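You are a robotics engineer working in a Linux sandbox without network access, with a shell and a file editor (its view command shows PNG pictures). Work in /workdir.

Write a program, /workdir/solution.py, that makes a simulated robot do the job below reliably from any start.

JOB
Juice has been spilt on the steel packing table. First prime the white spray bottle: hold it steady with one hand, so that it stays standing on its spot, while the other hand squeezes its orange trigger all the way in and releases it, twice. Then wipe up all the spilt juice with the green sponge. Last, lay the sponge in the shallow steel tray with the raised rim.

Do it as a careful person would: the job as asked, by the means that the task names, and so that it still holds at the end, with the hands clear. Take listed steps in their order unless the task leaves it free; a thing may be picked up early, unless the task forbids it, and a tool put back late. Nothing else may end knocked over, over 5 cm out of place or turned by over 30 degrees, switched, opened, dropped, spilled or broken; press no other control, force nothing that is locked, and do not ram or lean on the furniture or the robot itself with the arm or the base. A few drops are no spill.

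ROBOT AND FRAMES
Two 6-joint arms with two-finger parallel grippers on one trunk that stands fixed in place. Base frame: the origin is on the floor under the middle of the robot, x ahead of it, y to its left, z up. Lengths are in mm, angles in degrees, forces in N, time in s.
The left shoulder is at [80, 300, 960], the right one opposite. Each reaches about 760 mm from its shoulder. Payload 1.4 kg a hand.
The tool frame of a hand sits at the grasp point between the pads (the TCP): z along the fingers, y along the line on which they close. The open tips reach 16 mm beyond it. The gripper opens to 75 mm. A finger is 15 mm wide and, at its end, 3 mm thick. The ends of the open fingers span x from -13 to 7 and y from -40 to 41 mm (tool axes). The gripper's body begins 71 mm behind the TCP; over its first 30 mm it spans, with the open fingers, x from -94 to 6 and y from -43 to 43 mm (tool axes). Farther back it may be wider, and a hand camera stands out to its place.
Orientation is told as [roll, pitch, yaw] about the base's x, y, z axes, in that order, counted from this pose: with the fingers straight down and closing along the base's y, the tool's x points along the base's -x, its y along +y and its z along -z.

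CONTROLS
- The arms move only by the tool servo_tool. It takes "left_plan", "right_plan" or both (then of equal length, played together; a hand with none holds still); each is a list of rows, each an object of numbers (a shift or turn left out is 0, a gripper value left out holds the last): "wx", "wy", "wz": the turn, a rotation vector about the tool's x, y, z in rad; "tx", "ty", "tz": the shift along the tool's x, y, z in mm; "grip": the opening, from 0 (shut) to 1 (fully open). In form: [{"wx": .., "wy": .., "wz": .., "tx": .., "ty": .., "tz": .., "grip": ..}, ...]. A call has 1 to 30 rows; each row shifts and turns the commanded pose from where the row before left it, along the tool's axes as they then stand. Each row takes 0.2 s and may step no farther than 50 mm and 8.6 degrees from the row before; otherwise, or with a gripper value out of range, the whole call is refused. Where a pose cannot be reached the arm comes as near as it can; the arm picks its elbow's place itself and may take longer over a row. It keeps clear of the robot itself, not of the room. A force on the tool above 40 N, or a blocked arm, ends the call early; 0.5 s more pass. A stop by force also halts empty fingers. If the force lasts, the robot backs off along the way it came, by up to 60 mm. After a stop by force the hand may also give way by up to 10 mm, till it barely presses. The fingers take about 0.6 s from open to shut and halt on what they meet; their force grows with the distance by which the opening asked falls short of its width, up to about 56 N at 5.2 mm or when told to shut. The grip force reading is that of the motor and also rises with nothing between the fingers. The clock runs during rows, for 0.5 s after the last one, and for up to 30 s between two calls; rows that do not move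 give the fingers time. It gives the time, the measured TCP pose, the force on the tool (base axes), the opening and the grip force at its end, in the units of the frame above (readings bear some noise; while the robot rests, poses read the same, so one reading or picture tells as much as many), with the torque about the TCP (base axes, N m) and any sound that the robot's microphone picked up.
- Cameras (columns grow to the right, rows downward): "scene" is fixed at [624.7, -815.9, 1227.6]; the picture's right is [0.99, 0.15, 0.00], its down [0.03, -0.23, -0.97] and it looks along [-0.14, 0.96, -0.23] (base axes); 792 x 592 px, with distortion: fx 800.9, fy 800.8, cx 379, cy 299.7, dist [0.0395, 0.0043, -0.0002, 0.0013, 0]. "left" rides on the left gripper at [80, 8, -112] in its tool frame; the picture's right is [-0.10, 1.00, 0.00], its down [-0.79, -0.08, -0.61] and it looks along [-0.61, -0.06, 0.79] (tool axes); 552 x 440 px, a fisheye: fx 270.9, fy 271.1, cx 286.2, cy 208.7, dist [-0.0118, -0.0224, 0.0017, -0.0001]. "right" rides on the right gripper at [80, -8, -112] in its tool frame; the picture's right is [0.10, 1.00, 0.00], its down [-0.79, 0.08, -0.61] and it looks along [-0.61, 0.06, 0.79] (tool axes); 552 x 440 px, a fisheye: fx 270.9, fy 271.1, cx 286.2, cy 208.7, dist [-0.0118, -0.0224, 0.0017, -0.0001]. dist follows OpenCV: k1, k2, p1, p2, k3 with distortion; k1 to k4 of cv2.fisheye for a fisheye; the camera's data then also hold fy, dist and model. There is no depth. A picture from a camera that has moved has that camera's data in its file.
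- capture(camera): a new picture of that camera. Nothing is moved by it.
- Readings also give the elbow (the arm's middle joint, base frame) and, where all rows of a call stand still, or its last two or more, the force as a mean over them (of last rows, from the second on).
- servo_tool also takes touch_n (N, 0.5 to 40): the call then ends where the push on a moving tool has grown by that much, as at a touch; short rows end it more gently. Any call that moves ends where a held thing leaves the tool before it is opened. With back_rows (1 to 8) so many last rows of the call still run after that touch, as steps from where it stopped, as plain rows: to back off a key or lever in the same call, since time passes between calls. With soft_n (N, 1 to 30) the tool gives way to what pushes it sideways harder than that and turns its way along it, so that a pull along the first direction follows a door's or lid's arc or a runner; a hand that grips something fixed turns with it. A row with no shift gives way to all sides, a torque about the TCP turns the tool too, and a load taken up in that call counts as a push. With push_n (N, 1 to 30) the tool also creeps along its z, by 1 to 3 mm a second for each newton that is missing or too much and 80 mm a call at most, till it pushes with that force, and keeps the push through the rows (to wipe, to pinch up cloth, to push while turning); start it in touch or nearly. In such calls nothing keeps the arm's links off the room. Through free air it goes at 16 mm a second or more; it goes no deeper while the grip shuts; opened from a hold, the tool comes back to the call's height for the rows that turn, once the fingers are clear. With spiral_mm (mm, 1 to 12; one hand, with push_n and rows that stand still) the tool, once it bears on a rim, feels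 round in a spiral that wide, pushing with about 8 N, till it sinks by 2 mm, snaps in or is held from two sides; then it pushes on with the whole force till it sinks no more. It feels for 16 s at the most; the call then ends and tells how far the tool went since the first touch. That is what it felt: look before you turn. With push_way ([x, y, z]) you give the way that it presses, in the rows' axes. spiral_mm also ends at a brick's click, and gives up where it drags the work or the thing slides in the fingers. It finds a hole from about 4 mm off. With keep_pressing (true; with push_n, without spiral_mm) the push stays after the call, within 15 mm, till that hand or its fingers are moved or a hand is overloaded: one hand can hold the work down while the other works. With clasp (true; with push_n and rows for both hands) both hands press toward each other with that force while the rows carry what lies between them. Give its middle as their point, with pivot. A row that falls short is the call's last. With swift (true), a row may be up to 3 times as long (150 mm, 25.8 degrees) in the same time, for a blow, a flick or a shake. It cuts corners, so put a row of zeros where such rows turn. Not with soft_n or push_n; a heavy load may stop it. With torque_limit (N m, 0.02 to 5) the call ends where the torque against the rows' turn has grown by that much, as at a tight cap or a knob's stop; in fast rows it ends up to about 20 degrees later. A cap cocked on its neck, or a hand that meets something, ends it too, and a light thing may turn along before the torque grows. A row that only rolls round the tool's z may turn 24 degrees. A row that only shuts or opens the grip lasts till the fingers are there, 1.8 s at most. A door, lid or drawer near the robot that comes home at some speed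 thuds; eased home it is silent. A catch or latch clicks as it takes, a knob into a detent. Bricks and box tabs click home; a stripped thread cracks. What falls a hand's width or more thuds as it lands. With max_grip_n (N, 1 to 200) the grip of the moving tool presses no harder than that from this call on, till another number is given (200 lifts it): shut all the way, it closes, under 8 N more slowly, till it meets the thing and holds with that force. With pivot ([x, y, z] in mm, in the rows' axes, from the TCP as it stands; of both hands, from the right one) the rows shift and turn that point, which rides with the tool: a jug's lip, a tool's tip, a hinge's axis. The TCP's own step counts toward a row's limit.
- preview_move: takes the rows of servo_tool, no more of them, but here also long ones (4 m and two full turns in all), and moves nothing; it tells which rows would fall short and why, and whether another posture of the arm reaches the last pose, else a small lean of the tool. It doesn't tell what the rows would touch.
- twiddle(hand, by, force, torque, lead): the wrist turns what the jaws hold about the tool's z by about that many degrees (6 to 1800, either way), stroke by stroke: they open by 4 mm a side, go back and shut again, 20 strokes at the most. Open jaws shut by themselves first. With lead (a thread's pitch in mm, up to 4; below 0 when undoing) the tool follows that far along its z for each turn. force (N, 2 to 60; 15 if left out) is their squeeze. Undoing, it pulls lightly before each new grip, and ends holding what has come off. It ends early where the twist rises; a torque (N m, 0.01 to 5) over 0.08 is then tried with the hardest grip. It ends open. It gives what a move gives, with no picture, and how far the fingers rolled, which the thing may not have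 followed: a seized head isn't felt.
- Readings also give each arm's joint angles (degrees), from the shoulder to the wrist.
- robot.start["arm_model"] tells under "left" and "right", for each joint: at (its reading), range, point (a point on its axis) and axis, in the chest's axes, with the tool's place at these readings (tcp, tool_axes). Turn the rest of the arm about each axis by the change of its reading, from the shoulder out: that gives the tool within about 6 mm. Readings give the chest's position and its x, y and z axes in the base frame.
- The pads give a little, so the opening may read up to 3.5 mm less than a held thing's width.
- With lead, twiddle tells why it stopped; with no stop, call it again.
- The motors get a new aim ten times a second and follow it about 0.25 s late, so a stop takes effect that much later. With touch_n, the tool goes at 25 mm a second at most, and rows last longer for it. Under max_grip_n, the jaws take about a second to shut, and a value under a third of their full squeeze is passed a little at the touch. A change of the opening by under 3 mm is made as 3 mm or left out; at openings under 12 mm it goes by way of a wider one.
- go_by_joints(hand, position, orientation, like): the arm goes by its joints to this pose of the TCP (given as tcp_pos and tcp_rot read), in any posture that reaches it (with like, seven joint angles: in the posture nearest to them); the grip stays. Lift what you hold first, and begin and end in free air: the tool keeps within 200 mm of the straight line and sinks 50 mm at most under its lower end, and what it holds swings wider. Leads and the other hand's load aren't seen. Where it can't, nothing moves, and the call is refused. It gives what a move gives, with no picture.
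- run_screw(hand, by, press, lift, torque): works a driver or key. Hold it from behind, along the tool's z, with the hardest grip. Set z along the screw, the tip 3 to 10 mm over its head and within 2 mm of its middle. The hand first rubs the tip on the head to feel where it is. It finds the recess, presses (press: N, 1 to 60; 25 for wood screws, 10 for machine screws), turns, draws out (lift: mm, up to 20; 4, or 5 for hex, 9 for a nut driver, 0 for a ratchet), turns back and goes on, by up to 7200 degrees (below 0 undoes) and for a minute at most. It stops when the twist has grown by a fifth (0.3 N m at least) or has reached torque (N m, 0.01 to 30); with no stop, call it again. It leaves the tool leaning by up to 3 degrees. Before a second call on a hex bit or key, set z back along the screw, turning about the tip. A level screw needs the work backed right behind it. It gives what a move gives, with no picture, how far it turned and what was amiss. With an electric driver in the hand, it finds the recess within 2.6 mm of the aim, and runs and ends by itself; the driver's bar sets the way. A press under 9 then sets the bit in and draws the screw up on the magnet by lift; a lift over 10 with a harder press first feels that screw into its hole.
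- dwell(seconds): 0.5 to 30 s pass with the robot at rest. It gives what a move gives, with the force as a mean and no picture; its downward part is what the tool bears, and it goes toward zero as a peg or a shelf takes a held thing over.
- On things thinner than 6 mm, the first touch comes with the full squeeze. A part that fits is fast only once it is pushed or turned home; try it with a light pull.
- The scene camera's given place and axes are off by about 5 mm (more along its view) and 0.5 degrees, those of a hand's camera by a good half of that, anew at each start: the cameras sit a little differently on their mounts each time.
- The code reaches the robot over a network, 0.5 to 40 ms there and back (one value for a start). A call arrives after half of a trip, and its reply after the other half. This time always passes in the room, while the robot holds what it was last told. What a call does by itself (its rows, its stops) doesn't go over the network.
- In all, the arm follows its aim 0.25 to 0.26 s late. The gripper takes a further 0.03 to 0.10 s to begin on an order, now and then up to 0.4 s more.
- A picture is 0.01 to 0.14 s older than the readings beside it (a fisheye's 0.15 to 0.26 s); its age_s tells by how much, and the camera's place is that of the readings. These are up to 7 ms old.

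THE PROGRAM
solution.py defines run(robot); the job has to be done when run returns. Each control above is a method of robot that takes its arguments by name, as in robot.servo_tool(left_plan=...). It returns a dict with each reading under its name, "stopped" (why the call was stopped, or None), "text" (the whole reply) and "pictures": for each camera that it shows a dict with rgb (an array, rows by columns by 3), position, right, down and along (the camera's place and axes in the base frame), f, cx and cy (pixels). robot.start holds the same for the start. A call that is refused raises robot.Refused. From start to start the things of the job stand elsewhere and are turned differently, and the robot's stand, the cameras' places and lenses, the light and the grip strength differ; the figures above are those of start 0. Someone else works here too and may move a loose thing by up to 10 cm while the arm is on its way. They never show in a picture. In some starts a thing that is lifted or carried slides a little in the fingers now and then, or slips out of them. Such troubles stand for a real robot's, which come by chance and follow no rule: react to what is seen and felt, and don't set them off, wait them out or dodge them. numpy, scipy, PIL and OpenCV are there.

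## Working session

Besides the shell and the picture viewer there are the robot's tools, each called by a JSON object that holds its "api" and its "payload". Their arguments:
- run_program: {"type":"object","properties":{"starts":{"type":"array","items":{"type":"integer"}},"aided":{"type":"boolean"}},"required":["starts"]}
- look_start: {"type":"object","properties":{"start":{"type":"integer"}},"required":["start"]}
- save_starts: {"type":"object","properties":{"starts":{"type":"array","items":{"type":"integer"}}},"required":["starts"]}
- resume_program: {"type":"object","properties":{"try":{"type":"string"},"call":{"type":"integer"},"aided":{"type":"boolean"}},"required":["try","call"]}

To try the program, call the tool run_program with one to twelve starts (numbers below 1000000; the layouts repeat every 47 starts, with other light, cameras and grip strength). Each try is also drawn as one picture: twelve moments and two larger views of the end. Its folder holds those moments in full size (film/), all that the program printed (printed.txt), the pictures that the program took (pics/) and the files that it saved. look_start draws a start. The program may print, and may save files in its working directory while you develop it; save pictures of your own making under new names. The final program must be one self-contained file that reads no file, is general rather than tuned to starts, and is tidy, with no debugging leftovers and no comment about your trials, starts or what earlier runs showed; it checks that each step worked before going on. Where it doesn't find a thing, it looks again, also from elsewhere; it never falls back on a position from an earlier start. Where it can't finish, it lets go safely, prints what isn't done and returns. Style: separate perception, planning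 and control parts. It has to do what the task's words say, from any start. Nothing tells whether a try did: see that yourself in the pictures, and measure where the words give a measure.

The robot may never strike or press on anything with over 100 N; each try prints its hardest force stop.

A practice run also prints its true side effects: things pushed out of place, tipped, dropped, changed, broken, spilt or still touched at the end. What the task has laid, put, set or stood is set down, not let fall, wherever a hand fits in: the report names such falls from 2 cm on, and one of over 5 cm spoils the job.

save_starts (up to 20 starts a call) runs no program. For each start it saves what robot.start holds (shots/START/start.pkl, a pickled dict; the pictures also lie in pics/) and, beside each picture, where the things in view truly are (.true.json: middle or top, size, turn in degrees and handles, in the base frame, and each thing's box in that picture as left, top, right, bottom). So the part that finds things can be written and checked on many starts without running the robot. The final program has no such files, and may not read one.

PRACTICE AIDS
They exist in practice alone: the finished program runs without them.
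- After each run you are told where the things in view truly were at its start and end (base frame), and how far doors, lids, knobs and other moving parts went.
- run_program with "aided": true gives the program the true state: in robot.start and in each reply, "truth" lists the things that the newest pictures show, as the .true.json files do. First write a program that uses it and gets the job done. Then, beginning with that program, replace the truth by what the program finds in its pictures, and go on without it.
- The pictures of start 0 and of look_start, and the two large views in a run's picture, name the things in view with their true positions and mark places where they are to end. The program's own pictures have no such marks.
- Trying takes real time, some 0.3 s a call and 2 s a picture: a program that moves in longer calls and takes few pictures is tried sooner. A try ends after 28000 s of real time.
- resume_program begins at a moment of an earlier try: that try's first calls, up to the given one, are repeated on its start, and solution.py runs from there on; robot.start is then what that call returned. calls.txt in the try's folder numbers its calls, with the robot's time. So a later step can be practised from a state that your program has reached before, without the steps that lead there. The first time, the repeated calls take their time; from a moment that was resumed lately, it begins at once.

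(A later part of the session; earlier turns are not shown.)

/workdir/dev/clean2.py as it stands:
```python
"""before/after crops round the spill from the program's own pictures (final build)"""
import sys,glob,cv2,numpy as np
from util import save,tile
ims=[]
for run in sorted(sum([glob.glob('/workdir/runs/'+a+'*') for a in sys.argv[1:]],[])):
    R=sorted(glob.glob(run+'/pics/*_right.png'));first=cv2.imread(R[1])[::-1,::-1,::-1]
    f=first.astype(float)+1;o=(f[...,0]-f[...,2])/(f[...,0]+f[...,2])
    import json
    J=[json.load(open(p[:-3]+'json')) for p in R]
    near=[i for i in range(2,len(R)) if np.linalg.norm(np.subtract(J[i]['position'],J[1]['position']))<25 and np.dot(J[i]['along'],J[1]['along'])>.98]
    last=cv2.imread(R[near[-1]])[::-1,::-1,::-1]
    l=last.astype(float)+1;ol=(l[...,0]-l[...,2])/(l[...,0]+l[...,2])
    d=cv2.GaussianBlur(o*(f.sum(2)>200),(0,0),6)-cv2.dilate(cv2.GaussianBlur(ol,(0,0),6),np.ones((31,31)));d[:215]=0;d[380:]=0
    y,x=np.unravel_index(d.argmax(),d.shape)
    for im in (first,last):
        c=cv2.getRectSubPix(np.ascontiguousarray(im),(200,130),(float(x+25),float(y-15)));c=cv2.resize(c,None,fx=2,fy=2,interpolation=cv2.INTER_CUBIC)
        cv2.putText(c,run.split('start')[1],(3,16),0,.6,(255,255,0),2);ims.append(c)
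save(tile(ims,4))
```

View /tmp/v.png

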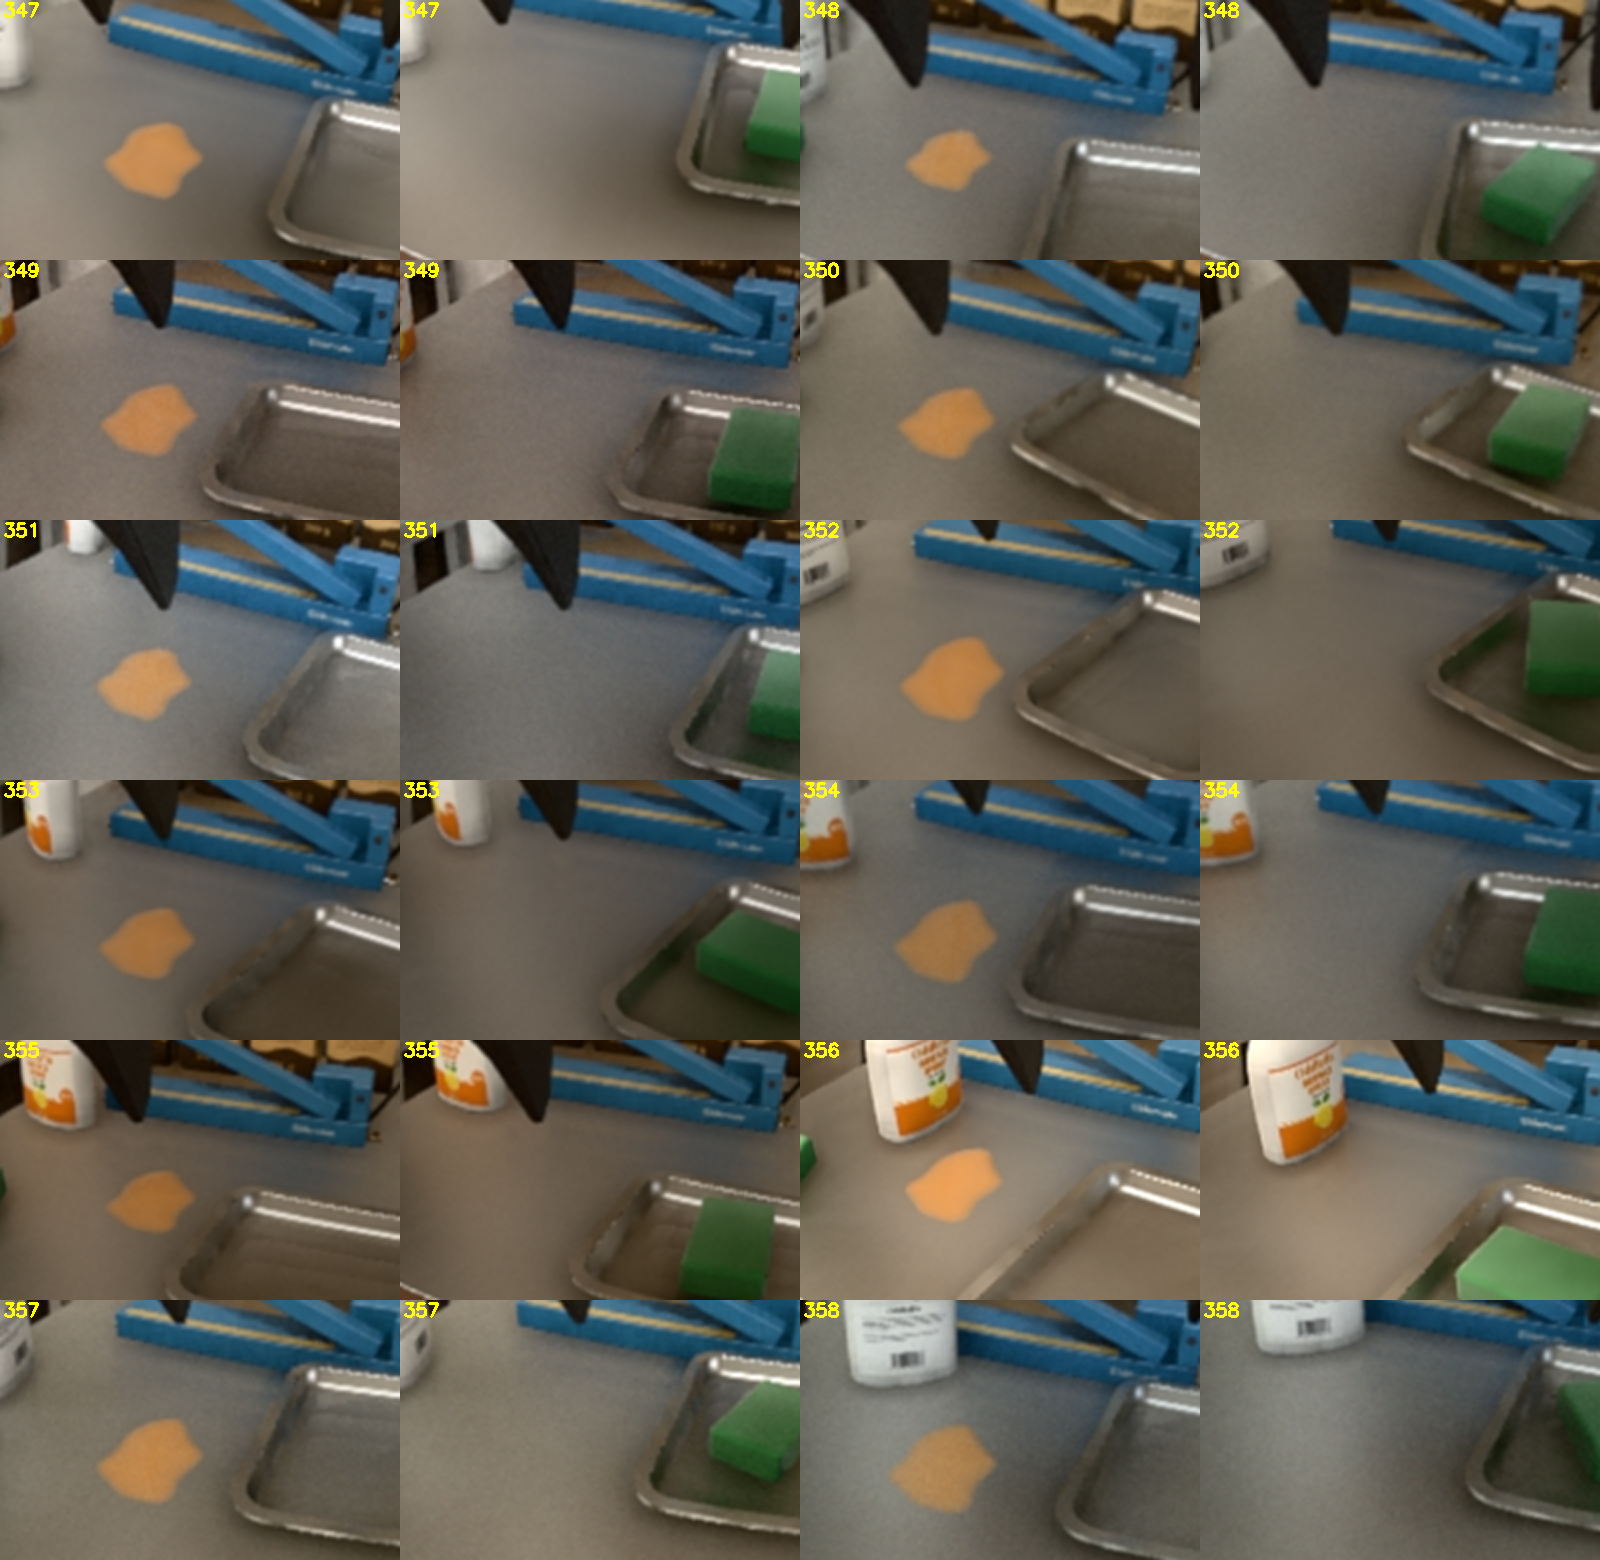

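{"api": "run_program", "payload": {"starts": [359,360,361,362,363,364,365,366,367,368,369,370], "aided": false}}

```text
start 359: the program ran to its end; ended at 410 s after 273 calls; force stops 0; side effects: none; picture: runs/031_start359/film.png
truly, at the start (base frame, mm): spray bottle middle [748.0, 112.0, 1035.0], turned 73.0 degrees; third spray bottle trigger middle [737.0, 77.0, 1125.0], turned to -0.0 degrees (shut 0.0, open 20.0); sponge middle [530.0, 180.0, 915.0]; shallow steel tray middle [667.0, -137.0, 911.0], turned -7.0 degrees; label scale print button middle [617.0, -468.0, 919.0], slid to -0.0 (shut 0.0, open 3.0); label scale tare button middle [617.0, -502.0, 919.0], slid to -0.0 (shut 0.0, open 3.0); label scale middle [727.0, -410.0, 909.0], turned -90.0 degrees; label scale pan middle [751.0, -410.0, 929.0], slid to 0.2 (shut 0.0, open 9.0); rye loaf middle [560.0, -680.0, 937.0], turned 20.0 degrees
truly, at the end (base frame, mm): spray bottle middle [735.0, 109.0, 1035.0], turned 73.0 degrees; third spray bottle trigger middle [725.0, 74.0, 1125.0], turned to -0.0 degrees (shut 0.0, open 20.0); sponge middle [658.0, -130.0, 919.0]; shallow steel tray middle [667.0, -137.0, 911.0], turned -7.0 degrees; label scale print button middle [617.0, -468.0, 919.0], slid to -0.0 (shut 0.0, open 3.0); label scale tare button middle [617.0, -502.0, 919.0], slid to -0.0 (shut 0.0, open 3.0)
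truly, parts that move: third spray bottle trigger turns from 0 (shut) to 20 (open) degrees: -0 at the start, -0 to 20 on the way, -0 at the end; label scale print button slides from 0 (shut) to 3 (open) mm: -0 at the start, -0 to -0 on the way, -0 at the end; label scale tare button slides from 0 (shut) to 3 (open) mm: -0 at the start, -0 to -0 on the way, -0 at the end; label scale pan slides from 0 (shut) to 9 (open) mm: 0.2 at the start, 0.2 to 0.2 on the way, 0.2 at the end; bag sealer bar turns from 0 (shut) to 22 (open) degrees: 22 at the start, 22 to 22 on the way, 22 at the end; stopcock turns from 90 (shut) to 0 (open) degrees: 0 at the start, 0 to 0 on the way, 0 at the end
The two hands cannot both get at the bottle as it stands; for the priming it is moved by 16 mm and turned by 45 degrees.
Done.

start 360: the program ran to its end; ended at 260 s after 163 calls; force stops 0; side effects: none; picture: runs/031_start360/film.png
truly, at the start (base frame, mm): spray bottle middle [646.0, 155.0, 1035.0], turned 127.0 degrees; third spray bottle trigger middle [668.0, 126.0, 1125.0], turned to -0.0 degrees (shut 0.0, open 20.0); sponge middle [480.0, 80.0, 915.0]; shallow steel tray middle [586.0, -251.0, 911.0], turned -12.0 degrees; label scale print button middle [611.0, -538.0, 919.0], slid to -0.0 (shut 0.0, open 3.0); label scale tare button middle [611.0, -572.0, 919.0], slid to -0.0 (shut 0.0, open 3.0)
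truly, at the end (base frame, mm): spray bottle middle [646.0, 155.0, 1035.0], turned 127.0 degrees; third spray bottle trigger middle [668.0, 126.0, 1125.0], turned to -0.0 degrees (shut 0.0, open 20.0); sponge middle [587.0, -249.0, 919.0]; shallow steel tray middle [586.0, -251.0, 911.0], turned -12.0 degrees; bag sealer bar middle [763.0, -27.0, 1019.0], turned to 22.0 degrees (shut 0.0, open 22.0)
truly, parts that move: third spray bottle trigger turns from 0 (shut) to 20 (open) degrees: -0 at the start, -0 to 20 on the way, -0 at the end; label scale print button slides from 0 (shut) to 3 (open) mm: -0 at the start, -0 to -0 on the way, -0 at the end; label scale tare button slides from 0 (shut) to 3 (open) mm: -0 at the start, -0 to -0 on the way, -0 at the end; bag sealer bar turns from 0 (shut) to 22 (open) degrees: 22 at the start, 22 to 22 on the way, 22 at the end; stopcock turns from 90 (shut) to 0 (open) degrees: 0 at the start, 0 to 0 on the way, 0 at the end; label scale pan slides from 0 (shut) to 9 (open) mm: 0.2 at the start, 0.2 to 0.2 on the way, 0.2 at the end
Done.

start 361: the program ran to its end; ended at 263 s after 169 calls; force stops 0; side effects: none; picture: runs/031_start361/film.png
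truly, at the start (base frame, mm): spray bottle middle [601.0, 158.0, 1035.0], turned 20.0 degrees; third spray bottle trigger middle [566.0, 146.0, 1125.0], turned to -0.0 degrees (shut 0.0, open 20.0); sponge middle [480.0, 80.0, 915.0]; shallow steel tray middle [541.0, -249.0, 911.0], turned 91.0 degrees; label scale print button middle [589.0, -538.0, 919.0], slid to -0.0 (shut 0.0, open 3.0); label scale tare button middle [589.0, -572.0, 919.0], slid to -0.0 (shut 0.0, open 3.0); label scale middle [699.0, -480.0, 909.0], turned -90.0 degrees
truly, at the end (base frame, mm): spray bottle middle [593.0, 155.0, 1035.0], turned 22.0 degrees; third spray bottle trigger middle [559.0, 141.0, 1125.0], turned to -0.0 degrees (shut 0.0, open 20.0); sponge middle [537.0, -242.0, 919.0]; shallow steel tray middle [541.0, -249.0, 911.0], turned 91.0 degrees; bag sealer bar middle [763.0, -27.0, 1019.0], turned to 22.0 degrees (shut 0.0, open 22.0)
truly, parts that move: third spray bottle trigger turns from 0 (shut) to 20 (open) degrees: -0 at the start, -0 to 20 on the way, -0 at the end; label scale print button slides from 0 (shut) to 3 (open) mm: -0 at the start, -0 to -0 on the way, -0 at the end; label scale tare button slides from 0 (shut) to 3 (open) mm: -0 at the start, -0 to -0 on the way, -0 at the end; bag sealer bar turns from 0 (shut) to 22 (open) degrees: 22 at the start, 22 to 22 on the way, 22 at the end; stopcock turns from 90 (shut) to 0 (open) degrees: 0 at the start, 0 to 0 on the way, 0 at the end; label scale pan slides from 0 (shut) to 9 (open) mm: 0.2 at the start, 0.2 to 0.2 on the way, 0.2 at the end
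Done.

start 362: the program ran to its end; ended at 505 s after 347 calls; force stops 0; side effects: none; picture: runs/031_start362/film.png
truly, at the start (base frame, mm): spray bottle middle [725.0, 170.0, 1035.0], turned 44.0 degrees; third spray bottle trigger middle [699.0, 145.0, 1125.0], turned to -0.0 degrees (shut 0.0, open 20.0); sponge middle [530.0, 130.0, 915.0]; shallow steel tray middle [542.0, -183.0, 911.0], turned 18.0 degrees; label scale print button middle [617.0, -514.0, 919.0], slid to -0.0 (shut 0.0, open 3.0); label scale tare button middle [617.0, -548.0, 919.0], slid to -0.0 (shut 0.0, open 3.0); label scale middle [727.0, -456.0, 909.0], turned -90.0 degrees
truly, at the end (base frame, mm): spray bottle middle [723.0, 172.0, 1035.0], turned 45.0 degrees; third spray bottle trigger middle [697.0, 146.0, 1125.0], turned to -0.0 degrees (shut 0.0, open 20.0); sponge middle [548.0, -178.0, 919.0]; shallow steel tray middle [542.0, -183.0, 911.0], turned 18.0 degrees
truly, parts that move: third spray bottle trigger turns from 0 (shut) to 20 (open) degrees: -0 at the start, -0 to 20 on the way, -0 at the end; label scale print button slides from 0 (shut) to 3 (open) mm: -0 at the start, -0 to -0 on the way, -0 at the end; label scale tare button slides from 0 (shut) to 3 (open) mm: -0 at the start, -0 to -0 on the way, -0 at the end; bag sealer bar turns from 0 (shut) to 22 (open) degrees: 22 at the start, 22 to 22 on the way, 22 at the end; stopcock turns from 90 (shut) to 0 (open) degrees: 0 at the start, 0 to 0 on the way, 0 at the end; label scale pan slides from 0 (shut) to 9 (open) mm: 0.2 at the start, 0.2 to 0.2 on the way, 0.2 at the end
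The two hands cannot both get at the bottle as it stands; for the priming it is moved by 29 mm and turned by 15 degrees.
wiping up the juice: some juice is left
Done.

start 363: the program ran to its end; ended at 479 s after 326 calls; force stops 0; side effects: none; picture: runs/031_start363/film.png
truly, at the start (base frame, mm): spray bottle middle [706.0, 143.0, 1035.0], turned -90.0 degrees; third spray bottle trigger middle [706.0, 179.0, 1125.0], turned to -0.0 degrees (shut 0.0, open 20.0); sponge middle [480.0, 180.0, 915.0]; shallow steel tray middle [635.0, -183.0, 911.0], turned -160.0 degrees; label scale print button middle [567.0, -469.0, 919.0], slid to -0.0 (shut 0.0, open 3.0); label scale tare button middle [567.0, -503.0, 919.0], slid to -0.0 (shut 0.0, open 3.0); label scale middle [677.0, -411.0, 909.0], turned -90.0 degrees; label scale pan middle [701.0, -411.0, 929.0], slid to 0.2 (shut 0.0, open 9.0); rye loaf middle [510.0, -681.0, 937.0], turned 20.0 degrees
truly, at the end (base frame, mm): spray bottle middle [705.0, 144.0, 1035.0], turned -89.0 degrees; third spray bottle trigger middle [704.0, 180.0, 1125.0], turned to -0.0 degrees (shut 0.0, open 20.0); sponge middle [634.0, -181.0, 919.0]; shallow steel tray middle [635.0, -183.0, 911.0], turned -160.0 degrees; label scale print button middle [567.0, -469.0, 919.0], slid to -0.0 (shut 0.0, open 3.0); bag sealer bar middle [763.0, 73.0, 1019.0], turned to 22.0 degrees (shut 0.0, open 22.0); label scale tare button middle [567.0, -503.0, 919.0], slid to -0.0 (shut 0.0, open 3.0); label scale middle [677.0, -411.0, 909.0], turned -90.0 degrees; label scale pan middle [701.0, -411.0, 929.0], slid to 0.2 (shut 0.0, open 9.0)
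truly, parts that move: third spray bottle trigger turns from 0 (shut) to 20 (open) degrees: -0 at the start, -0 to 20 on the way, -0 at the end; label scale print button slides from 0 (shut) to 3 (open) mm: -0 at the start, -0 to -0 on the way, -0 at the end; label scale tare button slides from 0 (shut) to 3 (open) mm: -0 at the start, -0 to -0 on the way, -0 at the end; label scale pan slides from 0 (shut) to 9 (open) mm: 0.2 at the start, 0.2 to 0.2 on the way, 0.2 at the end; bag sealer bar turns from 0 (shut) to 22 (open) degrees: 22 at the start, 22 to 22 on the way, 22 at the end; stopcock turns from 90 (shut) to 0 (open) degrees: 0 at the start, 0 to 0 on the way, 0 at the end
The two hands cannot both get at the bottle as it stands; for the priming it is moved by 16 mm and turned by 45 degrees.
Done.

start 364: the program ran to its end; ended at 353 s after 243 calls; force stops 0; side effects: none; picture: runs/031_start364/film.png
truly, at the start (base frame, mm): spray bottle middle [690.0, 165.0, 1035.0], turned -98.0 degrees; third spray bottle trigger middle [696.0, 202.0, 1125.0], turned to -0.0 degrees (shut 0.0, open 20.0); sponge middle [480.0, 130.0, 915.0]; shallow steel tray middle [567.0, -206.0, 911.0], turned -73.0 degrees; label scale print button middle [567.0, -522.0, 919.0], slid to -0.0 (shut 0.0, open 3.0); label scale tare button middle [567.0, -556.0, 919.0], slid to -0.0 (shut 0.0, open 3.0); label scale middle [677.0, -464.0, 909.0], turned -90.0 degrees; label scale pan middle [701.0, -464.0, 929.0], slid to 0.2 (shut 0.0, open 9.0)
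truly, at the end (base frame, mm): spray bottle middle [687.0, 167.0, 1035.0], turned -99.0 degrees; third spray bottle trigger middle [693.0, 203.0, 1125.0], turned to -0.0 degrees (shut 0.0, open 20.0); sponge middle [573.0, -209.0, 919.0]; shallow steel tray middle [567.0, -206.0, 911.0], turned -73.0 degrees; bag sealer bar middle [763.0, 23.0, 1019.0], turned to 22.0 degrees (shut 0.0, open 22.0); label scale print button middle [567.0, -522.0, 919.0], slid to -0.0 (shut 0.0, open 3.0)
truly, parts that move: third spray bottle trigger turns from 0 (shut) to 20 (open) degrees: -0 at the start, -0 to 20 on the way, -0 at the end; label scale print button slides from 0 (shut) to 3 (open) mm: -0 at the start, -0 to -0 on the way, -0 at the end; label scale tare button slides from 0 (shut) to 3 (open) mm: -0 at the start, -0 to -0 on the way, -0 at the end; label scale pan slides from 0 (shut) to 9 (open) mm: 0.2 at the start, 0.2 to 0.2 on the way, 0.2 at the end; bag sealer bar turns from 0 (shut) to 22 (open) degrees: 22 at the start, 22 to 22 on the way, 22 at the end; stopcock turns from 90 (shut) to 0 (open) degrees: 0 at the start, 0 to 0 on the way, 0 at the end
The two hands cannot both get at the bottle as it stands; for the priming it is moved by 0 mm and turned by 30 degrees.
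Done.

start 365: the program ran to its end; ended at 268 s after 160 calls; force stops 0; side effects: none; picture: runs/031_start365/film.png
truly, at the start (base frame, mm): spray bottle middle [599.0, 90.0, 1035.0], turned 20.0 degrees; third spray bottle trigger middle [564.0, 78.0, 1125.0], turned to -0.0 degrees (shut 0.0, open 20.0); sponge middle [430.0, 80.0, 915.0]; shallow steel tray middle [579.0, -243.0, 911.0], turned -165.0 degrees; label scale print button middle [561.0, -538.0, 919.0], slid to -0.0 (shut 0.0, open 3.0); label scale tare button middle [561.0, -572.0, 919.0], slid to -0.0 (shut 0.0, open 3.0); label scale middle [671.0, -480.0, 909.0], turned -90.0 degrees; label scale pan middle [695.0, -480.0, 929.0], slid to 0.2 (shut 0.0, open 9.0)
truly, at the end (base frame, mm): spray bottle middle [593.0, 93.0, 1035.0], turned 22.0 degrees; third spray bottle trigger middle [559.0, 80.0, 1125.0], turned to -0.0 degrees (shut 0.0, open 20.0); sponge middle [580.0, -235.0, 919.0]; shallow steel tray middle [579.0, -243.0, 911.0], turned -165.0 degrees; bag sealer bar middle [713.0, -27.0, 1019.0], turned to 22.0 degrees (shut 0.0, open 22.0); label scale print button middle [561.0, -538.0, 919.0], slid to -0.0 (shut 0.0, open 3.0)
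truly, parts that move: third spray bottle trigger turns from 0 (shut) to 20 (open) degrees: -0 at the start, -0 to 20 on the way, -0 at the end; label scale print button slides from 0 (shut) to 3 (open) mm: -0 at the start, -0 to -0 on the way, -0 at the end; label scale tare button slides from 0 (shut) to 3 (open) mm: -0 at the start, -0 to -0 on the way, -0 at the end; label scale pan slides from 0 (shut) to 9 (open) mm: 0.2 at the start, 0.2 to 0.2 on the way, 0.2 at the end; bag sealer bar turns from 0 (shut) to 22 (open) degrees: 22 at the start, 22 to 22 on the way, 22 at the end; stopcock turns from 90 (shut) to 0 (open) degrees: 0 at the start, 0 to 0 on the way, 0 at the end
priming the bottle: the left hand was stopped on its way
Done.

start 366: the program ran to its end; ended at 284 s after 185 calls; force stops 0; side effects: none; picture: runs/031_start366/film.png
truly, at the start (base frame, mm): spray bottle middle [628.0, 78.0, 1035.0], turned 59.0 degrees; third spray bottle trigger middle [609.0, 46.0, 1125.0], turned to -0.0 degrees (shut 0.0, open 20.0); sponge middle [480.0, 80.0, 915.0]; shallow steel tray middle [641.0, -214.0, 911.0], turned -176.0 degrees; label scale print button middle [619.0, -538.0, 919.0], slid to -0.0 (shut 0.0, open 3.0); label scale tare button middle [619.0, -572.0, 919.0], slid to -0.0 (shut 0.0, open 3.0)
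truly, at the end (base frame, mm): spray bottle middle [626.0, 78.0, 1035.0], turned 60.0 degrees; third spray bottle trigger middle [608.0, 46.0, 1125.0], turned to -0.0 degrees (shut 0.0, open 20.0); sponge middle [639.0, -211.0, 919.0]; shallow steel tray middle [641.0, -214.0, 911.0], turned -176.0 degrees; bag sealer bar middle [763.0, -27.0, 1019.0], turned to 22.0 degrees (shut 0.0, open 22.0)
truly, parts that move: third spray bottle trigger turns from 0 (shut) to 20 (open) degrees: -0 at the start, -0 to 20 on the way, -0 at the end; label scale print button slides from 0 (shut) to 3 (open) mm: -0 at the start, -0 to -0 on the way, -0 at the end; label scale tare button slides from 0 (shut) to 3 (open) mm: -0 at the start, -0 to -0 on the way, -0 at the end; bag sealer bar turns from 0 (shut) to 22 (open) degrees: 22 at the start, 22 to 22 on the way, 22 at the end; stopcock turns from 90 (shut) to 0 (open) degrees: 0 at the start, 0 to 0 on the way, 0 at the end; label scale pan slides from 0 (shut) to 9 (open) mm: 0.2 at the start, 0.2 to 0.2 on the way, 0.2 at the end
Done.

start 367: the program ran to its end; ended at 396 s after 271 calls; force stops 0; side effects: none; picture: runs/031_start367/film.png
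truly, at the start (base frame, mm): spray bottle middle [636.0, 175.0, 1035.0], turned -2.0 degrees; third spray bottle trigger middle [599.0, 177.0, 1125.0], turned to -0.0 degrees (shut 0.0, open 20.0); sponge middle [430.0, 130.0, 915.0]; shallow steel tray middle [562.0, -204.0, 911.0], turned 17.0 degrees; label scale print button middle [491.0, -488.0, 919.0], slid to -0.0 (shut 0.0, open 3.0); label scale tare button middle [491.0, -522.0, 919.0], slid to -0.0 (shut 0.0, open 3.0); label scale middle [601.0, -430.0, 909.0], turned -90.0 degrees; label scale pan middle [625.0, -430.0, 929.0], slid to 0.2 (shut 0.0, open 9.0); rye loaf middle [434.0, -700.0, 937.0], turned 20.0 degrees; bag sealer bar middle [713.0, 23.0, 1019.0], turned to 22.0 degrees (shut 0.0, open 22.0)
truly, at the end (base frame, mm): spray bottle middle [635.0, 177.0, 1035.0], turned -4.0 degrees; third spray bottle trigger middle [599.0, 179.0, 1125.0], turned to -0.0 degrees (shut 0.0, open 20.0); sponge middle [561.0, -201.0, 919.0]; shallow steel tray middle [562.0, -204.0, 911.0], turned 17.0 degrees; label scale print button middle [491.0, -488.0, 919.0], slid to -0.0 (shut 0.0, open 3.0); bag sealer bar middle [713.0, 23.0, 1019.0], turned to 22.0 degrees (shut 0.0, open 22.0); label scale middle [601.0, -430.0, 909.0], turned -90.0 degrees; label scale pan middle [625.0, -430.0, 929.0], slid to 0.2 (shut 0.0, open 9.0); label scale tare button middle [491.0, -522.0, 919.0], slid to -0.0 (shut 0.0, open 3.0)
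truly, parts that move: third spray bottle trigger turns from 0 (shut) to 20 (open) degrees: -0 at the start, -0 to 20 on the way, -0 at the end; label scale print button slides from 0 (shut) to 3 (open) mm: -0 at the start, -0 to -0 on the way, -0 at the end; label scale tare button slides from 0 (shut) to 3 (open) mm: -0 at the start, -0 to -0 on the way, -0 at the end; label scale pan slides from 0 (shut) to 9 (open) mm: 0.2 at the start, 0.2 to 0.2 on the way, 0.2 at the end; bag sealer bar turns from 0 (shut) to 22 (open) degrees: 22 at the start, 22 to 22 on the way, 22 at the end; stopcock turns from 90 (shut) to 0 (open) degrees: 0 at the start, 0 to 0 on the way, 0 at the end
The two hands cannot both get at the bottle as it stands; for the priming it is moved by 0 mm and turned by 30 degrees.
Done.

start 368: the program ran to its end; ended at 478 s after 341 calls; force stops 0; side effects: none; picture: runs/031_start368/film.png
truly, at the start (base frame, mm): spray bottle middle [793.0, 265.0, 1035.0], turned 170.0 degrees; third spray bottle trigger middle [829.0, 259.0, 1125.0], turned to -0.0 degrees (shut 0.0, open 20.0); sponge middle [480.0, 180.0, 915.0]; shallow steel tray middle [605.0, -165.0, 911.0], turned -4.0 degrees; label scale print button middle [612.0, -438.0, 919.0], slid to -0.0 (shut 0.0, open 3.0); label scale tare button middle [612.0, -472.0, 919.0], slid to -0.0 (shut 0.0, open 3.0); label scale middle [722.0, -380.0, 909.0], turned -90.0 degrees; rye loaf middle [555.0, -650.0, 937.0], turned 20.0 degrees
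truly, at the end (base frame, mm): spray bottle middle [791.0, 271.0, 1035.0], turned 162.0 degrees; third spray bottle trigger middle [826.0, 260.0, 1125.0], turned to -0.0 degrees (shut 0.0, open 20.0); sponge middle [604.0, -158.0, 919.0]; shallow steel tray middle [605.0, -165.0, 911.0], turned -4.0 degrees; label scale print button middle [612.0, -438.0, 919.0], slid to -0.0 (shut 0.0, open 3.0); bag sealer bar middle [763.0, 73.0, 1019.0], turned to 22.0 degrees (shut 0.0, open 22.0); label scale tare button middle [612.0, -472.0, 919.0], slid to -0.0 (shut 0.0, open 3.0)
truly, parts that move: third spray bottle trigger turns from 0 (shut) to 20 (open) degrees: -0 at the start, -0 to 20 on the way, -0 at the end; label scale print button slides from 0 (shut) to 3 (open) mm: -0 at the start, -0 to -0 on the way, -0 at the end; label scale tare button slides from 0 (shut) to 3 (open) mm: -0 at the start, -0 to -0 on the way, -0 at the end; bag sealer bar turns from 0 (shut) to 22 (open) degrees: 22 at the start, 22 to 22 on the way, 22 at the end; stopcock turns from 90 (shut) to 0 (open) degrees: 0 at the start, 0 to 0 on the way, 0 at the end; label scale pan slides from 0 (shut) to 9 (open) mm: 0.2 at the start, 0.2 to 0.2 on the way, 0.2 at the end
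The two hands cannot both get at the bottle as it stands; for the priming it is moved by 144 mm and turned by 45 degrees.
Done.

start 369: the program ran to its end; ended at 250 s after 156 calls; force stops 0; side effects: none; picture: runs/031_start369/film.png
truly, at the start (base frame, mm): spray bottle middle [621.0, 122.0, 1035.0], turned 32.0 degrees; third spray bottle trigger middle [590.0, 102.0, 1125.0], turned to -0.0 degrees (shut 0.0, open 20.0); sponge middle [430.0, 130.0, 915.0]; shallow steel tray middle [463.0, -213.0, 911.0], turned 13.0 degrees; label scale print button middle [517.0, -511.0, 919.0], slid to -0.0 (shut 0.0, open 3.0); label scale tare button middle [517.0, -545.0, 919.0], slid to -0.0 (shut 0.0, open 3.0); label scale middle [627.0, -453.0, 909.0], turned -90.0 degrees; label scale pan middle [651.0, -453.0, 929.0], slid to 0.2 (shut 0.0, open 9.0); rye loaf middle [460.0, -723.0, 937.0], turned 20.0 degrees; bag sealer bar middle [713.0, 23.0, 1019.0], turned to 22.0 degrees (shut 0.0, open 22.0)
truly, at the end (base frame, mm): spray bottle middle [621.0, 121.0, 1035.0], turned 33.0 degrees; third spray bottle trigger middle [590.0, 101.0, 1125.0], turned to -0.0 degrees (shut 0.0, open 20.0); sponge middle [472.0, -211.0, 919.0]; shallow steel tray middle [463.0, -213.0, 911.0], turned 13.0 degrees; bag sealer bar middle [713.0, 23.0, 1019.0], turned to 22.0 degrees (shut 0.0, open 22.0); label scale print button middle [517.0, -511.0, 919.0], slid to -0.0 (shut 0.0, open 3.0); label scale middle [627.0, -453.0, 909.0], turned -90.0 degrees; label scale pan middle [651.0, -453.0, 929.0], slid to 0.2 (shut 0.0, open 9.0); label scale tare button middle [517.0, -545.0, 919.0], slid to -0.0 (shut 0.0, open 3.0)
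truly, parts that move: third spray bottle trigger turns from 0 (shut) to 20 (open) degrees: -0 at the start, -0 to 20 on the way, -0 at the end; label scale print button slides from 0 (shut) to 3 (open) mm: -0 at the start, -0 to -0 on the way, -0 at the end; label scale tare button slides from 0 (shut) to 3 (open) mm: -0 at the start, -0 to -0 on the way, -0 at the end; label scale pan slides from 0 (shut) to 9 (open) mm: 0.2 at the start, 0.2 to 0.2 on the way, 0.2 at the end; bag sealer bar turns from 0 (shut) to 22 (open) degrees: 22 at the start, 22 to 22 on the way, 22 at the end; stopcock turns from 90 (shut) to 0 (open) degrees: 0 at the start, 0 to 0 on the way, 0 at the end
Done.

start 370: the program ran to its end; ended at 417 s after 302 calls; force stops 0; side effects: none; picture: runs/031_start370/film.png
truly, at the start (base frame, mm): spray bottle middle [712.0, 262.0, 1035.0], turned -27.0 degrees; third spray bottle trigger middle [679.0, 279.0, 1125.0], turned to -0.0 degrees (shut 0.0, open 20.0); sponge middle [480.0, 180.0, 915.0]; shallow steel tray middle [569.0, -125.0, 911.0], turned 171.0 degrees; label scale print button middle [542.0, -438.0, 919.0], slid to -0.0 (shut 0.0, open 3.0); label scale tare button middle [542.0, -472.0, 919.0], slid to -0.0 (shut 0.0, open 3.0); label scale middle [652.0, -380.0, 909.0], turned -90.0 degrees; label scale pan middle [676.0, -380.0, 929.0], slid to 0.2 (shut 0.0, open 9.0); rye loaf middle [485.0, -650.0, 937.0], turned 20.0 degrees
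truly, at the end (base frame, mm): spray bottle middle [702.0, 253.0, 1035.0], turned -37.0 degrees; third spray bottle trigger middle [672.0, 276.0, 1125.0], turned to -0.0 degrees (shut 0.0, open 20.0); sponge middle [567.0, -128.0, 919.0]; shallow steel tray middle [569.0, -125.0, 911.0], turned 171.0 degrees; label scale print button middle [542.0, -438.0, 919.0], slid to -0.0 (shut 0.0, open 3.0); label scale tare button middle [542.0, -472.0, 919.0], slid to -0.0 (shut 0.0, open 3.0); label scale middle [652.0, -380.0, 909.0], turned -90.0 degrees; label scale pan middle [676.0, -380.0, 929.0], slid to 0.2 (shut 0.0, open 9.0); bag sealer bar middle [763.0, 73.0, 1019.0], turned to 22.0 degrees (shut 0.0, open 22.0)
truly, parts that move: third spray bottle trigger turns from 0 (shut) to 20 (open) degrees: -0 at the start, -0 to 20 on the way, -0 at the end; label scale print button slides from 0 (shut) to 3 (open) mm: -0 at the start, -0 to -0 on the way, -0 at the end; label scale tare button slides from 0 (shut) to 3 (open) mm: -0 at the start, -0 to -0 on the way, -0 at the end; label scale pan slides from 0 (shut) to 9 (open) mm: 0.2 at the start, 0.2 to 0.2 on the way, 0.2 at the end; bag sealer bar turns from 0 (shut) to 22 (open) degrees: 22 at the start, 22 to 22 on the way, 22 at the end; stopcock turns from 90 (shut) to 0 (open) degrees: 0 at the start, 0 to 0 on the way, 0 at the end
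The two hands cannot both get at the bottle as it stands; for the priming it is moved by 113 mm and turned by 0 degrees.
Done.
```

```bash
cd /workdir && cmp solution.py old/solution_final_030.py && echo same && ls runs/031_start365 && cd dev && python3 clean2.py 031 && ls -la /tmp/v.png; head -30 ../runs/031_start365/calls.txt
```

```text
same
calls.txt
film
film.png
pics
printed.txt
solution.py
-rw-r--r-- 1 agent agent 1953828 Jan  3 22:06 /tmp/v.png
1 1.9 s servo_tool
2 3.9 s servo_tool
3 6.2 s servo_tool
4 8.5 s servo_tool
5 8.6 s capture
6 8.8 s capture
7 15.3 s servo_tool
8 18.2 s servo_tool
9 18.3 s capture
10 18.6 s capture
11 26.4 s servo_tool
12 30.0 s servo_tool
13 30.0 s capture
14 31.9 s servo_tool
15 31.9 s capture
16 33.8 s servo_tool
17 33.8 s capture
18 35.4 s servo_tool
19 35.5 s capture
20 37.3 s servo_tool
21 38.2 s servo_tool
22 38.2 s capture
23 39.5 s servo_tool
24 40.8 s servo_tool
25 41.7 s servo_tool
26 42.6 s servo_tool
27 42.7 s capture
28 44.1 s servo_tool
29 45.1 s servo_tool
30 45.1 s capture
```

View /tmp/v.png

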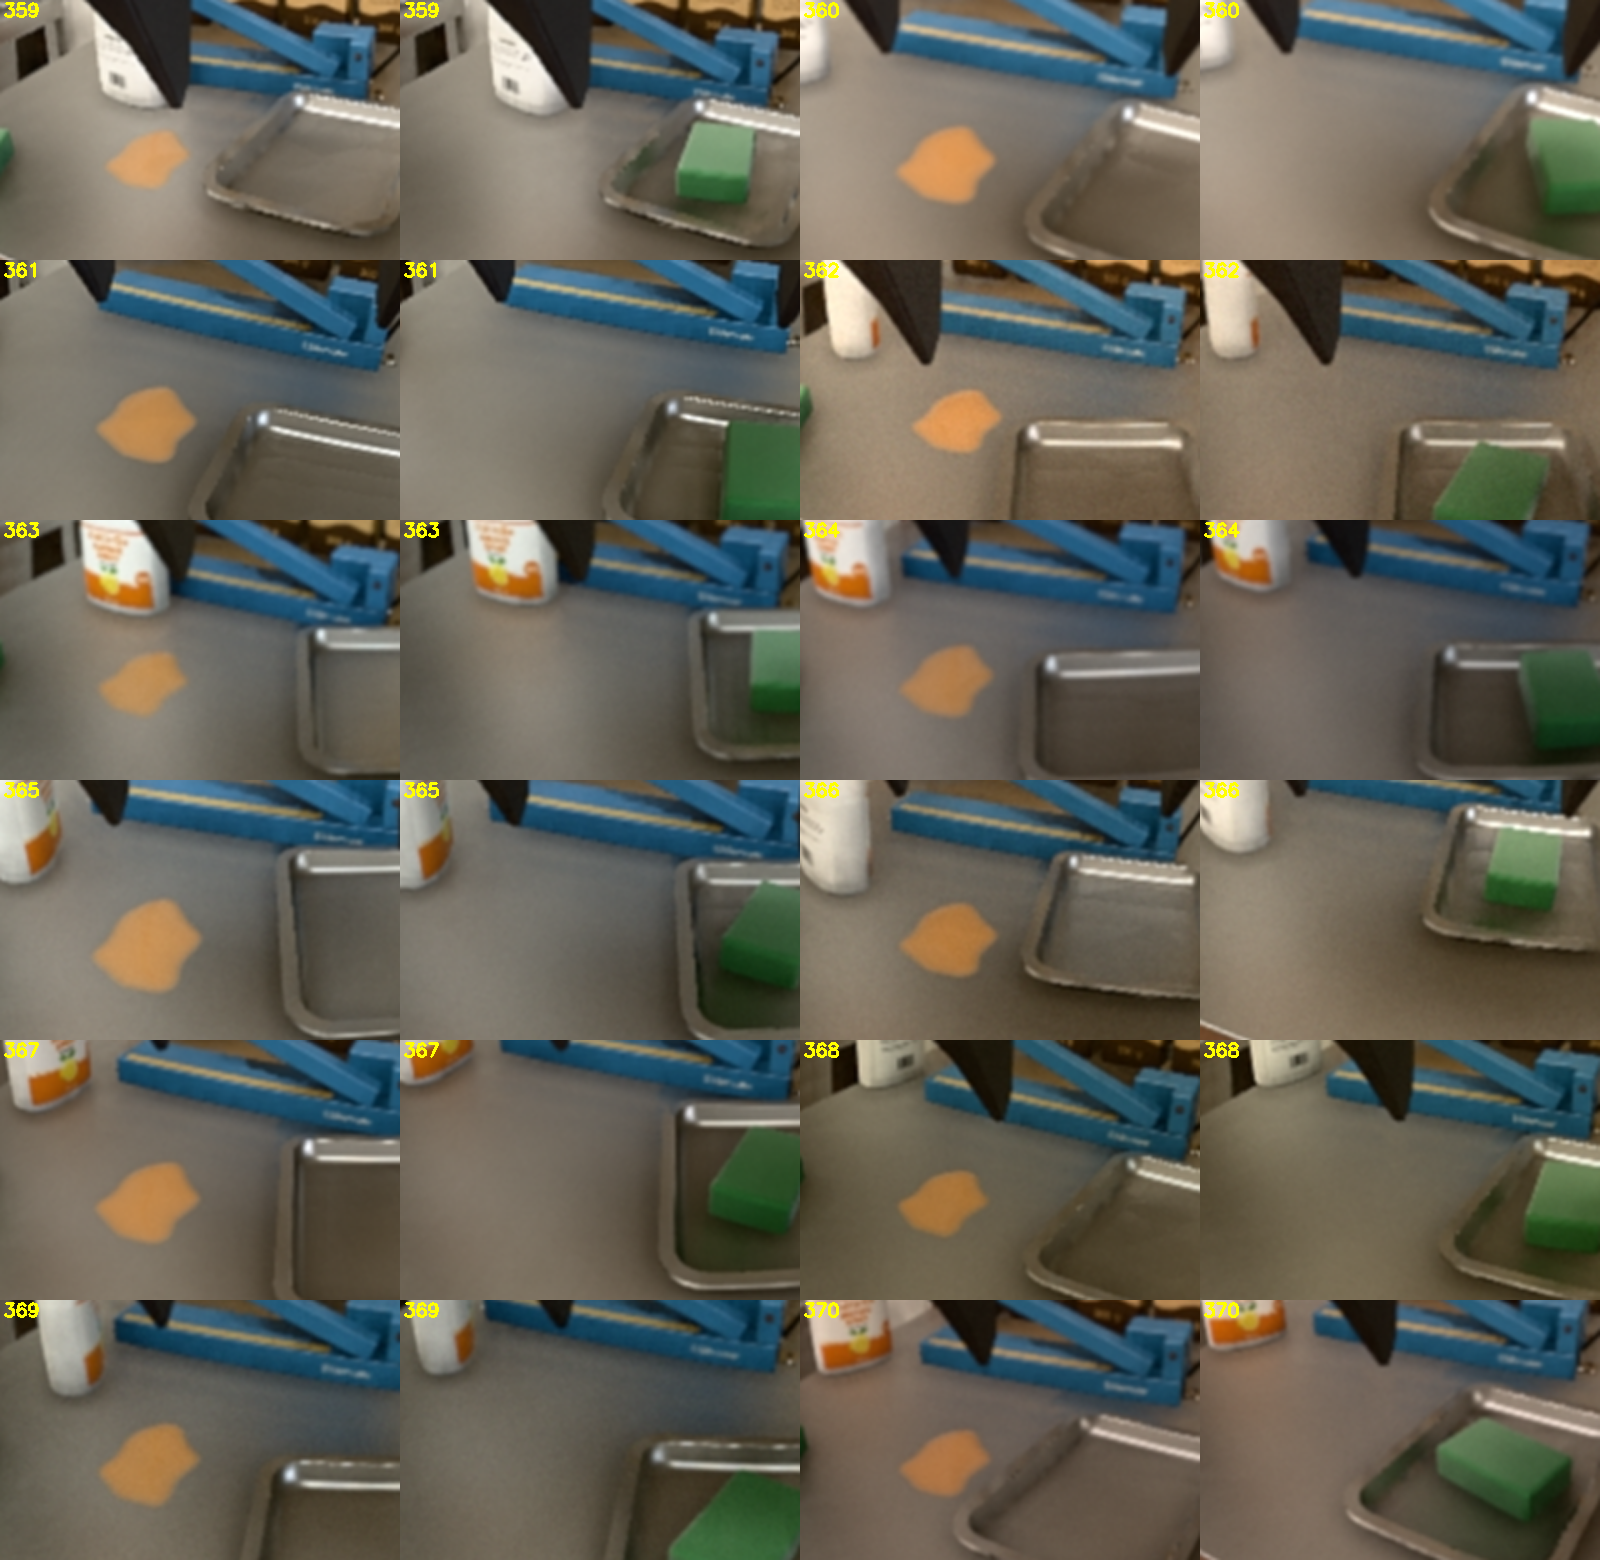

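View /workdir/runs/031_start365/film.png

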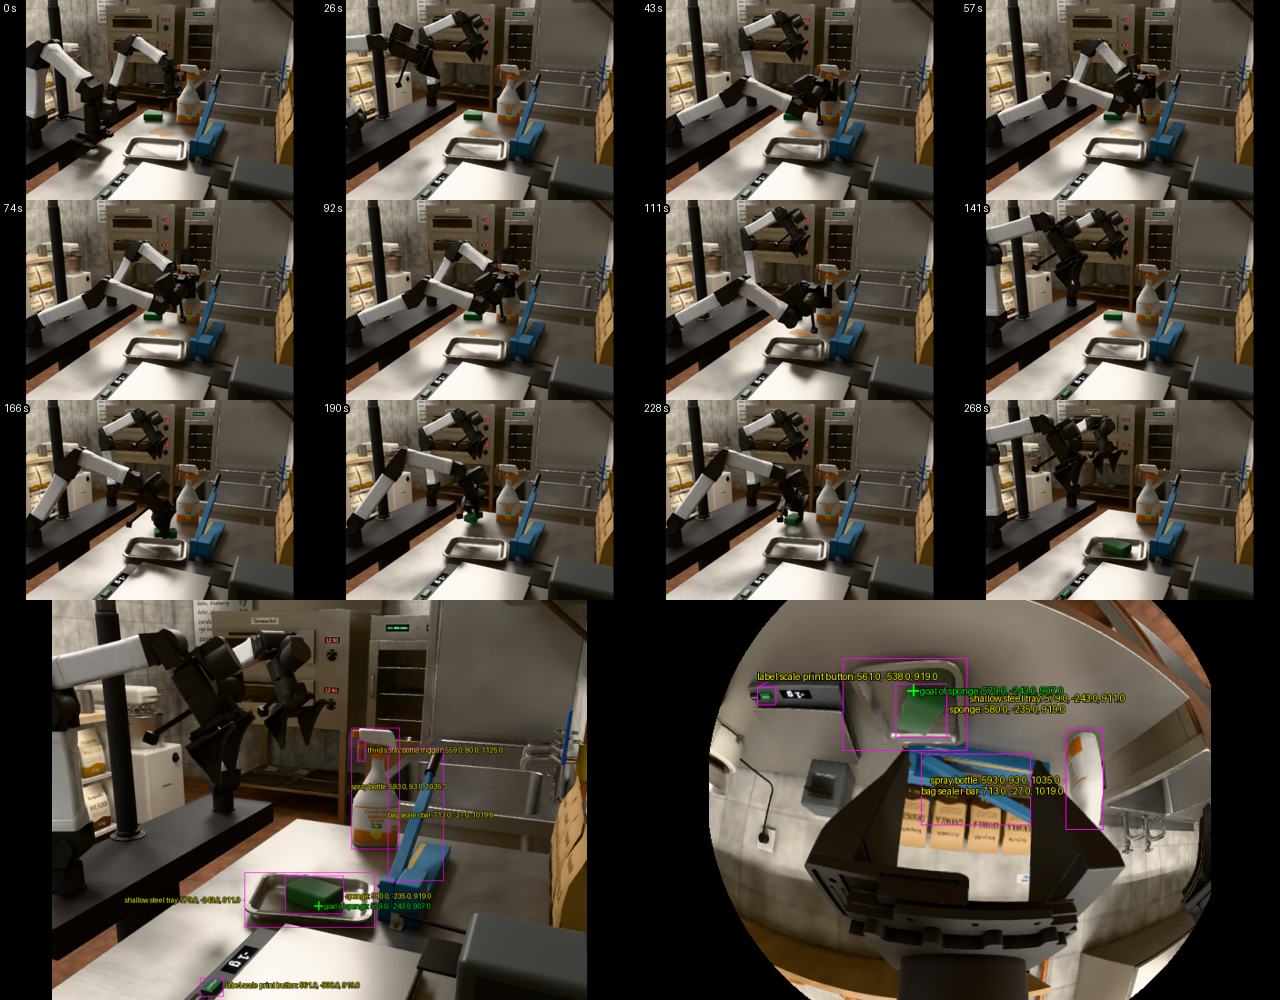

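```bash
cd /workdir && sed -n 30,110p runs/031_start365/calls.txt | tr '\n' ';'; ls runs/031_start365/film
```

```text
30 45.1 s capture;31 46.3 s servo_tool;32 47.5 s servo_tool;33 48.4 s servo_tool;34 48.4 s capture;35 49.8 s servo_tool;36 51.7 s servo_tool;37 51.8 s capture;38 57.0 s servo_tool;39 57.1 s capture;40 58.6 s servo_tool;41 58.6 s capture;42 60.7 s servo_tool;43 61.6 s servo_tool;44 61.6 s capture;45 62.9 s servo_tool;46 63.8 s servo_tool;47 65.2 s servo_tool;48 66.1 s servo_tool;49 67.0 s servo_tool;50 67.0 s capture;51 68.3 s servo_tool;52 69.4 s servo_tool;53 70.4 s servo_tool;54 70.4 s capture;55 71.9 s servo_tool;56 71.9 s capture;57 73.2 s servo_tool;58 74.1 s servo_tool;59 75.0 s servo_tool;60 75.9 s servo_tool;61 77.7 s servo_tool;62 78.4 s servo_tool;63 79.8 s servo_tool;64 81.0 s servo_tool;65 82.2 s servo_tool;66 83.4 s servo_tool;67 84.5 s servo_tool;68 84.6 s capture;69 86.3 s servo_tool;70 87.2 s servo_tool;71 88.1 s servo_tool;72 89.1 s servo_tool;73 90.3 s servo_tool;74 91.6 s servo_tool;75 92.8 s servo_tool;76 94.3 s servo_tool;77 95.5 s servo_tool;78 96.7 s servo_tool;79 97.8 s servo_tool;80 97.9 s capture;81 100.6 s servo_tool;82 105.5 s servo_tool;83 106.7 s servo_tool;84 107.8 s servo_tool;85 108.9 s servo_tool;86 111.3 s servo_tool;87 113.6 s servo_tool;88 117.9 s servo_tool;89 118.0 s capture;90 118.2 s capture;91 124.5 s servo_tool;92 127.2 s servo_tool;93 127.2 s capture;94 127.5 s capture;95 140.6 s servo_tool;96 144.1 s servo_tool;97 144.1 s capture;98 146.1 s servo_tool;99 147.0 s servo_tool;100 147.1 s capture;101 148.8 s servo_tool;102 148.9 s capture;103 150.6 s servo_tool;104 152.4 s servo_tool;105 156.3 s servo_tool;106 157.3 s servo_tool;107 158.8 s servo_tool;108 159.9 s servo_tool;109 166.5 s servo_tool;110 173.0 s servo_tool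;00_0s.png
01_26s.png
02_43s.png
03_57s.png
04_74s.png
05_92s.png
06_111s.png
07_141s.png
08_166s.png
09_190s.png
10_228s.png
11_268s.png
```

```bash
cd /workdir && cat > solution.py <<'E'
def run(robot):
    print(robot.start.get("stopped"))
    print("\n".join(l for l in robot.start["text"].split("\n") if not any(k in l for k in ("chest", "elbow", "torque", "tcp_rot"))))
E
```

```text
(no output)
```

{"api": "resume_program", "payload": {"try": "031_start365", "call": 82}}

```text
start 365: the program ran to its end; ended at 106 s after 0 calls; force stops 0; side effects: table spray is still touched; picture: runs/032_start365/film.png
truly, at the start (base frame, mm): spray bottle middle [599.0, 90.0, 1035.0], turned 20.0 degrees; third spray bottle trigger middle [564.0, 78.0, 1125.0], turned to -0.0 degrees (shut 0.0, open 20.0); sponge middle [430.0, 80.0, 915.0]; shallow steel tray middle [579.0, -243.0, 911.0], turned -165.0 degrees; label scale print button middle [561.0, -538.0, 919.0], slid to -0.0 (shut 0.0, open 3.0); label scale tare button middle [561.0, -572.0, 919.0], slid to -0.0 (shut 0.0, open 3.0); label scale middle [671.0, -480.0, 909.0], turned -90.0 degrees; label scale pan middle [695.0, -480.0, 929.0], slid to 0.2 (shut 0.0, open 9.0)
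truly, at the end (base frame, mm): spray bottle middle [596.0, 94.0, 1036.0], turned 21.0 degrees; third spray bottle trigger middle [564.0, 81.0, 1127.0], turned to -0.0 degrees (shut 0.0, open 20.0); sponge middle [430.0, 80.0, 915.0]; shallow steel tray middle [579.0, -243.0, 911.0], turned -165.0 degrees; bag sealer bar middle [713.0, -27.0, 1019.0], turned to 22.0 degrees (shut 0.0, open 22.0); granola pouch middle [994.0, 120.0, 995.0], turned -90.0 degrees; granola pouch middle [994.0, 5.0, 995.0], turned -90.0 degrees; stopcock middle [973.0, 270.0, 1140.0], turned to 0.0 degrees (shut 90.0, open 0.0); granola pouch middle [994.0, -110.0, 995.0], turned -90.0 degrees
truly, parts that move: third spray bottle trigger turns from 0 (shut) to 20 (open) degrees: -0 at the start, -0 to 20 on the way, -0 at the end; label scale print button slides from 0 (shut) to 3 (open) mm: -0 at the start, -0 to -0 on the way, -0 at the end; label scale tare button slides from 0 (shut) to 3 (open) mm: -0 at the start, -0 to -0 on the way, -0 at the end; label scale pan slides from 0 (shut) to 9 (open) mm: 0.2 at the start, 0.2 to 0.2 on the way, 0.2 at the end; bag sealer bar turns from 0 (shut) to 22 (open) degrees: 22 at the start, 22 to 22 on the way, 22 at the end; stopcock turns from 90 (shut) to 0 (open) degrees: 0 at the start, 0 to 0 on the way, 0 at the end
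None
time_s: 105.5
left_tcp_pos: [355.1, 337.7, 1159.6]
left_ft_force: [-1.7, -0.2, -5.7]
left_width: 74.7
left_finger_force: 0.0
left_joint angles: [-9.7, 1.2, 0.0, 61.6, 87.5, 83.6, -8.0]
left hand out of reach, approached as far as the arm can: row 22 (row 22: joint 4 at its end (1 is at the shoulder); short by 8.0 mm and 1.0 degrees)
right_tcp_pos: [584.4, 86.1, 1087.2]
right_ft_force: [3.7, 0.1, 0.2]
right_width: 43.5
right_finger_force: 15.9
right_joint angles: [22.5, 61.8, 0.0, 52.3, -60.4, 27.8, 26.4]
left joints allow a turn about the tool's z of: [110.0, -130.0]
```

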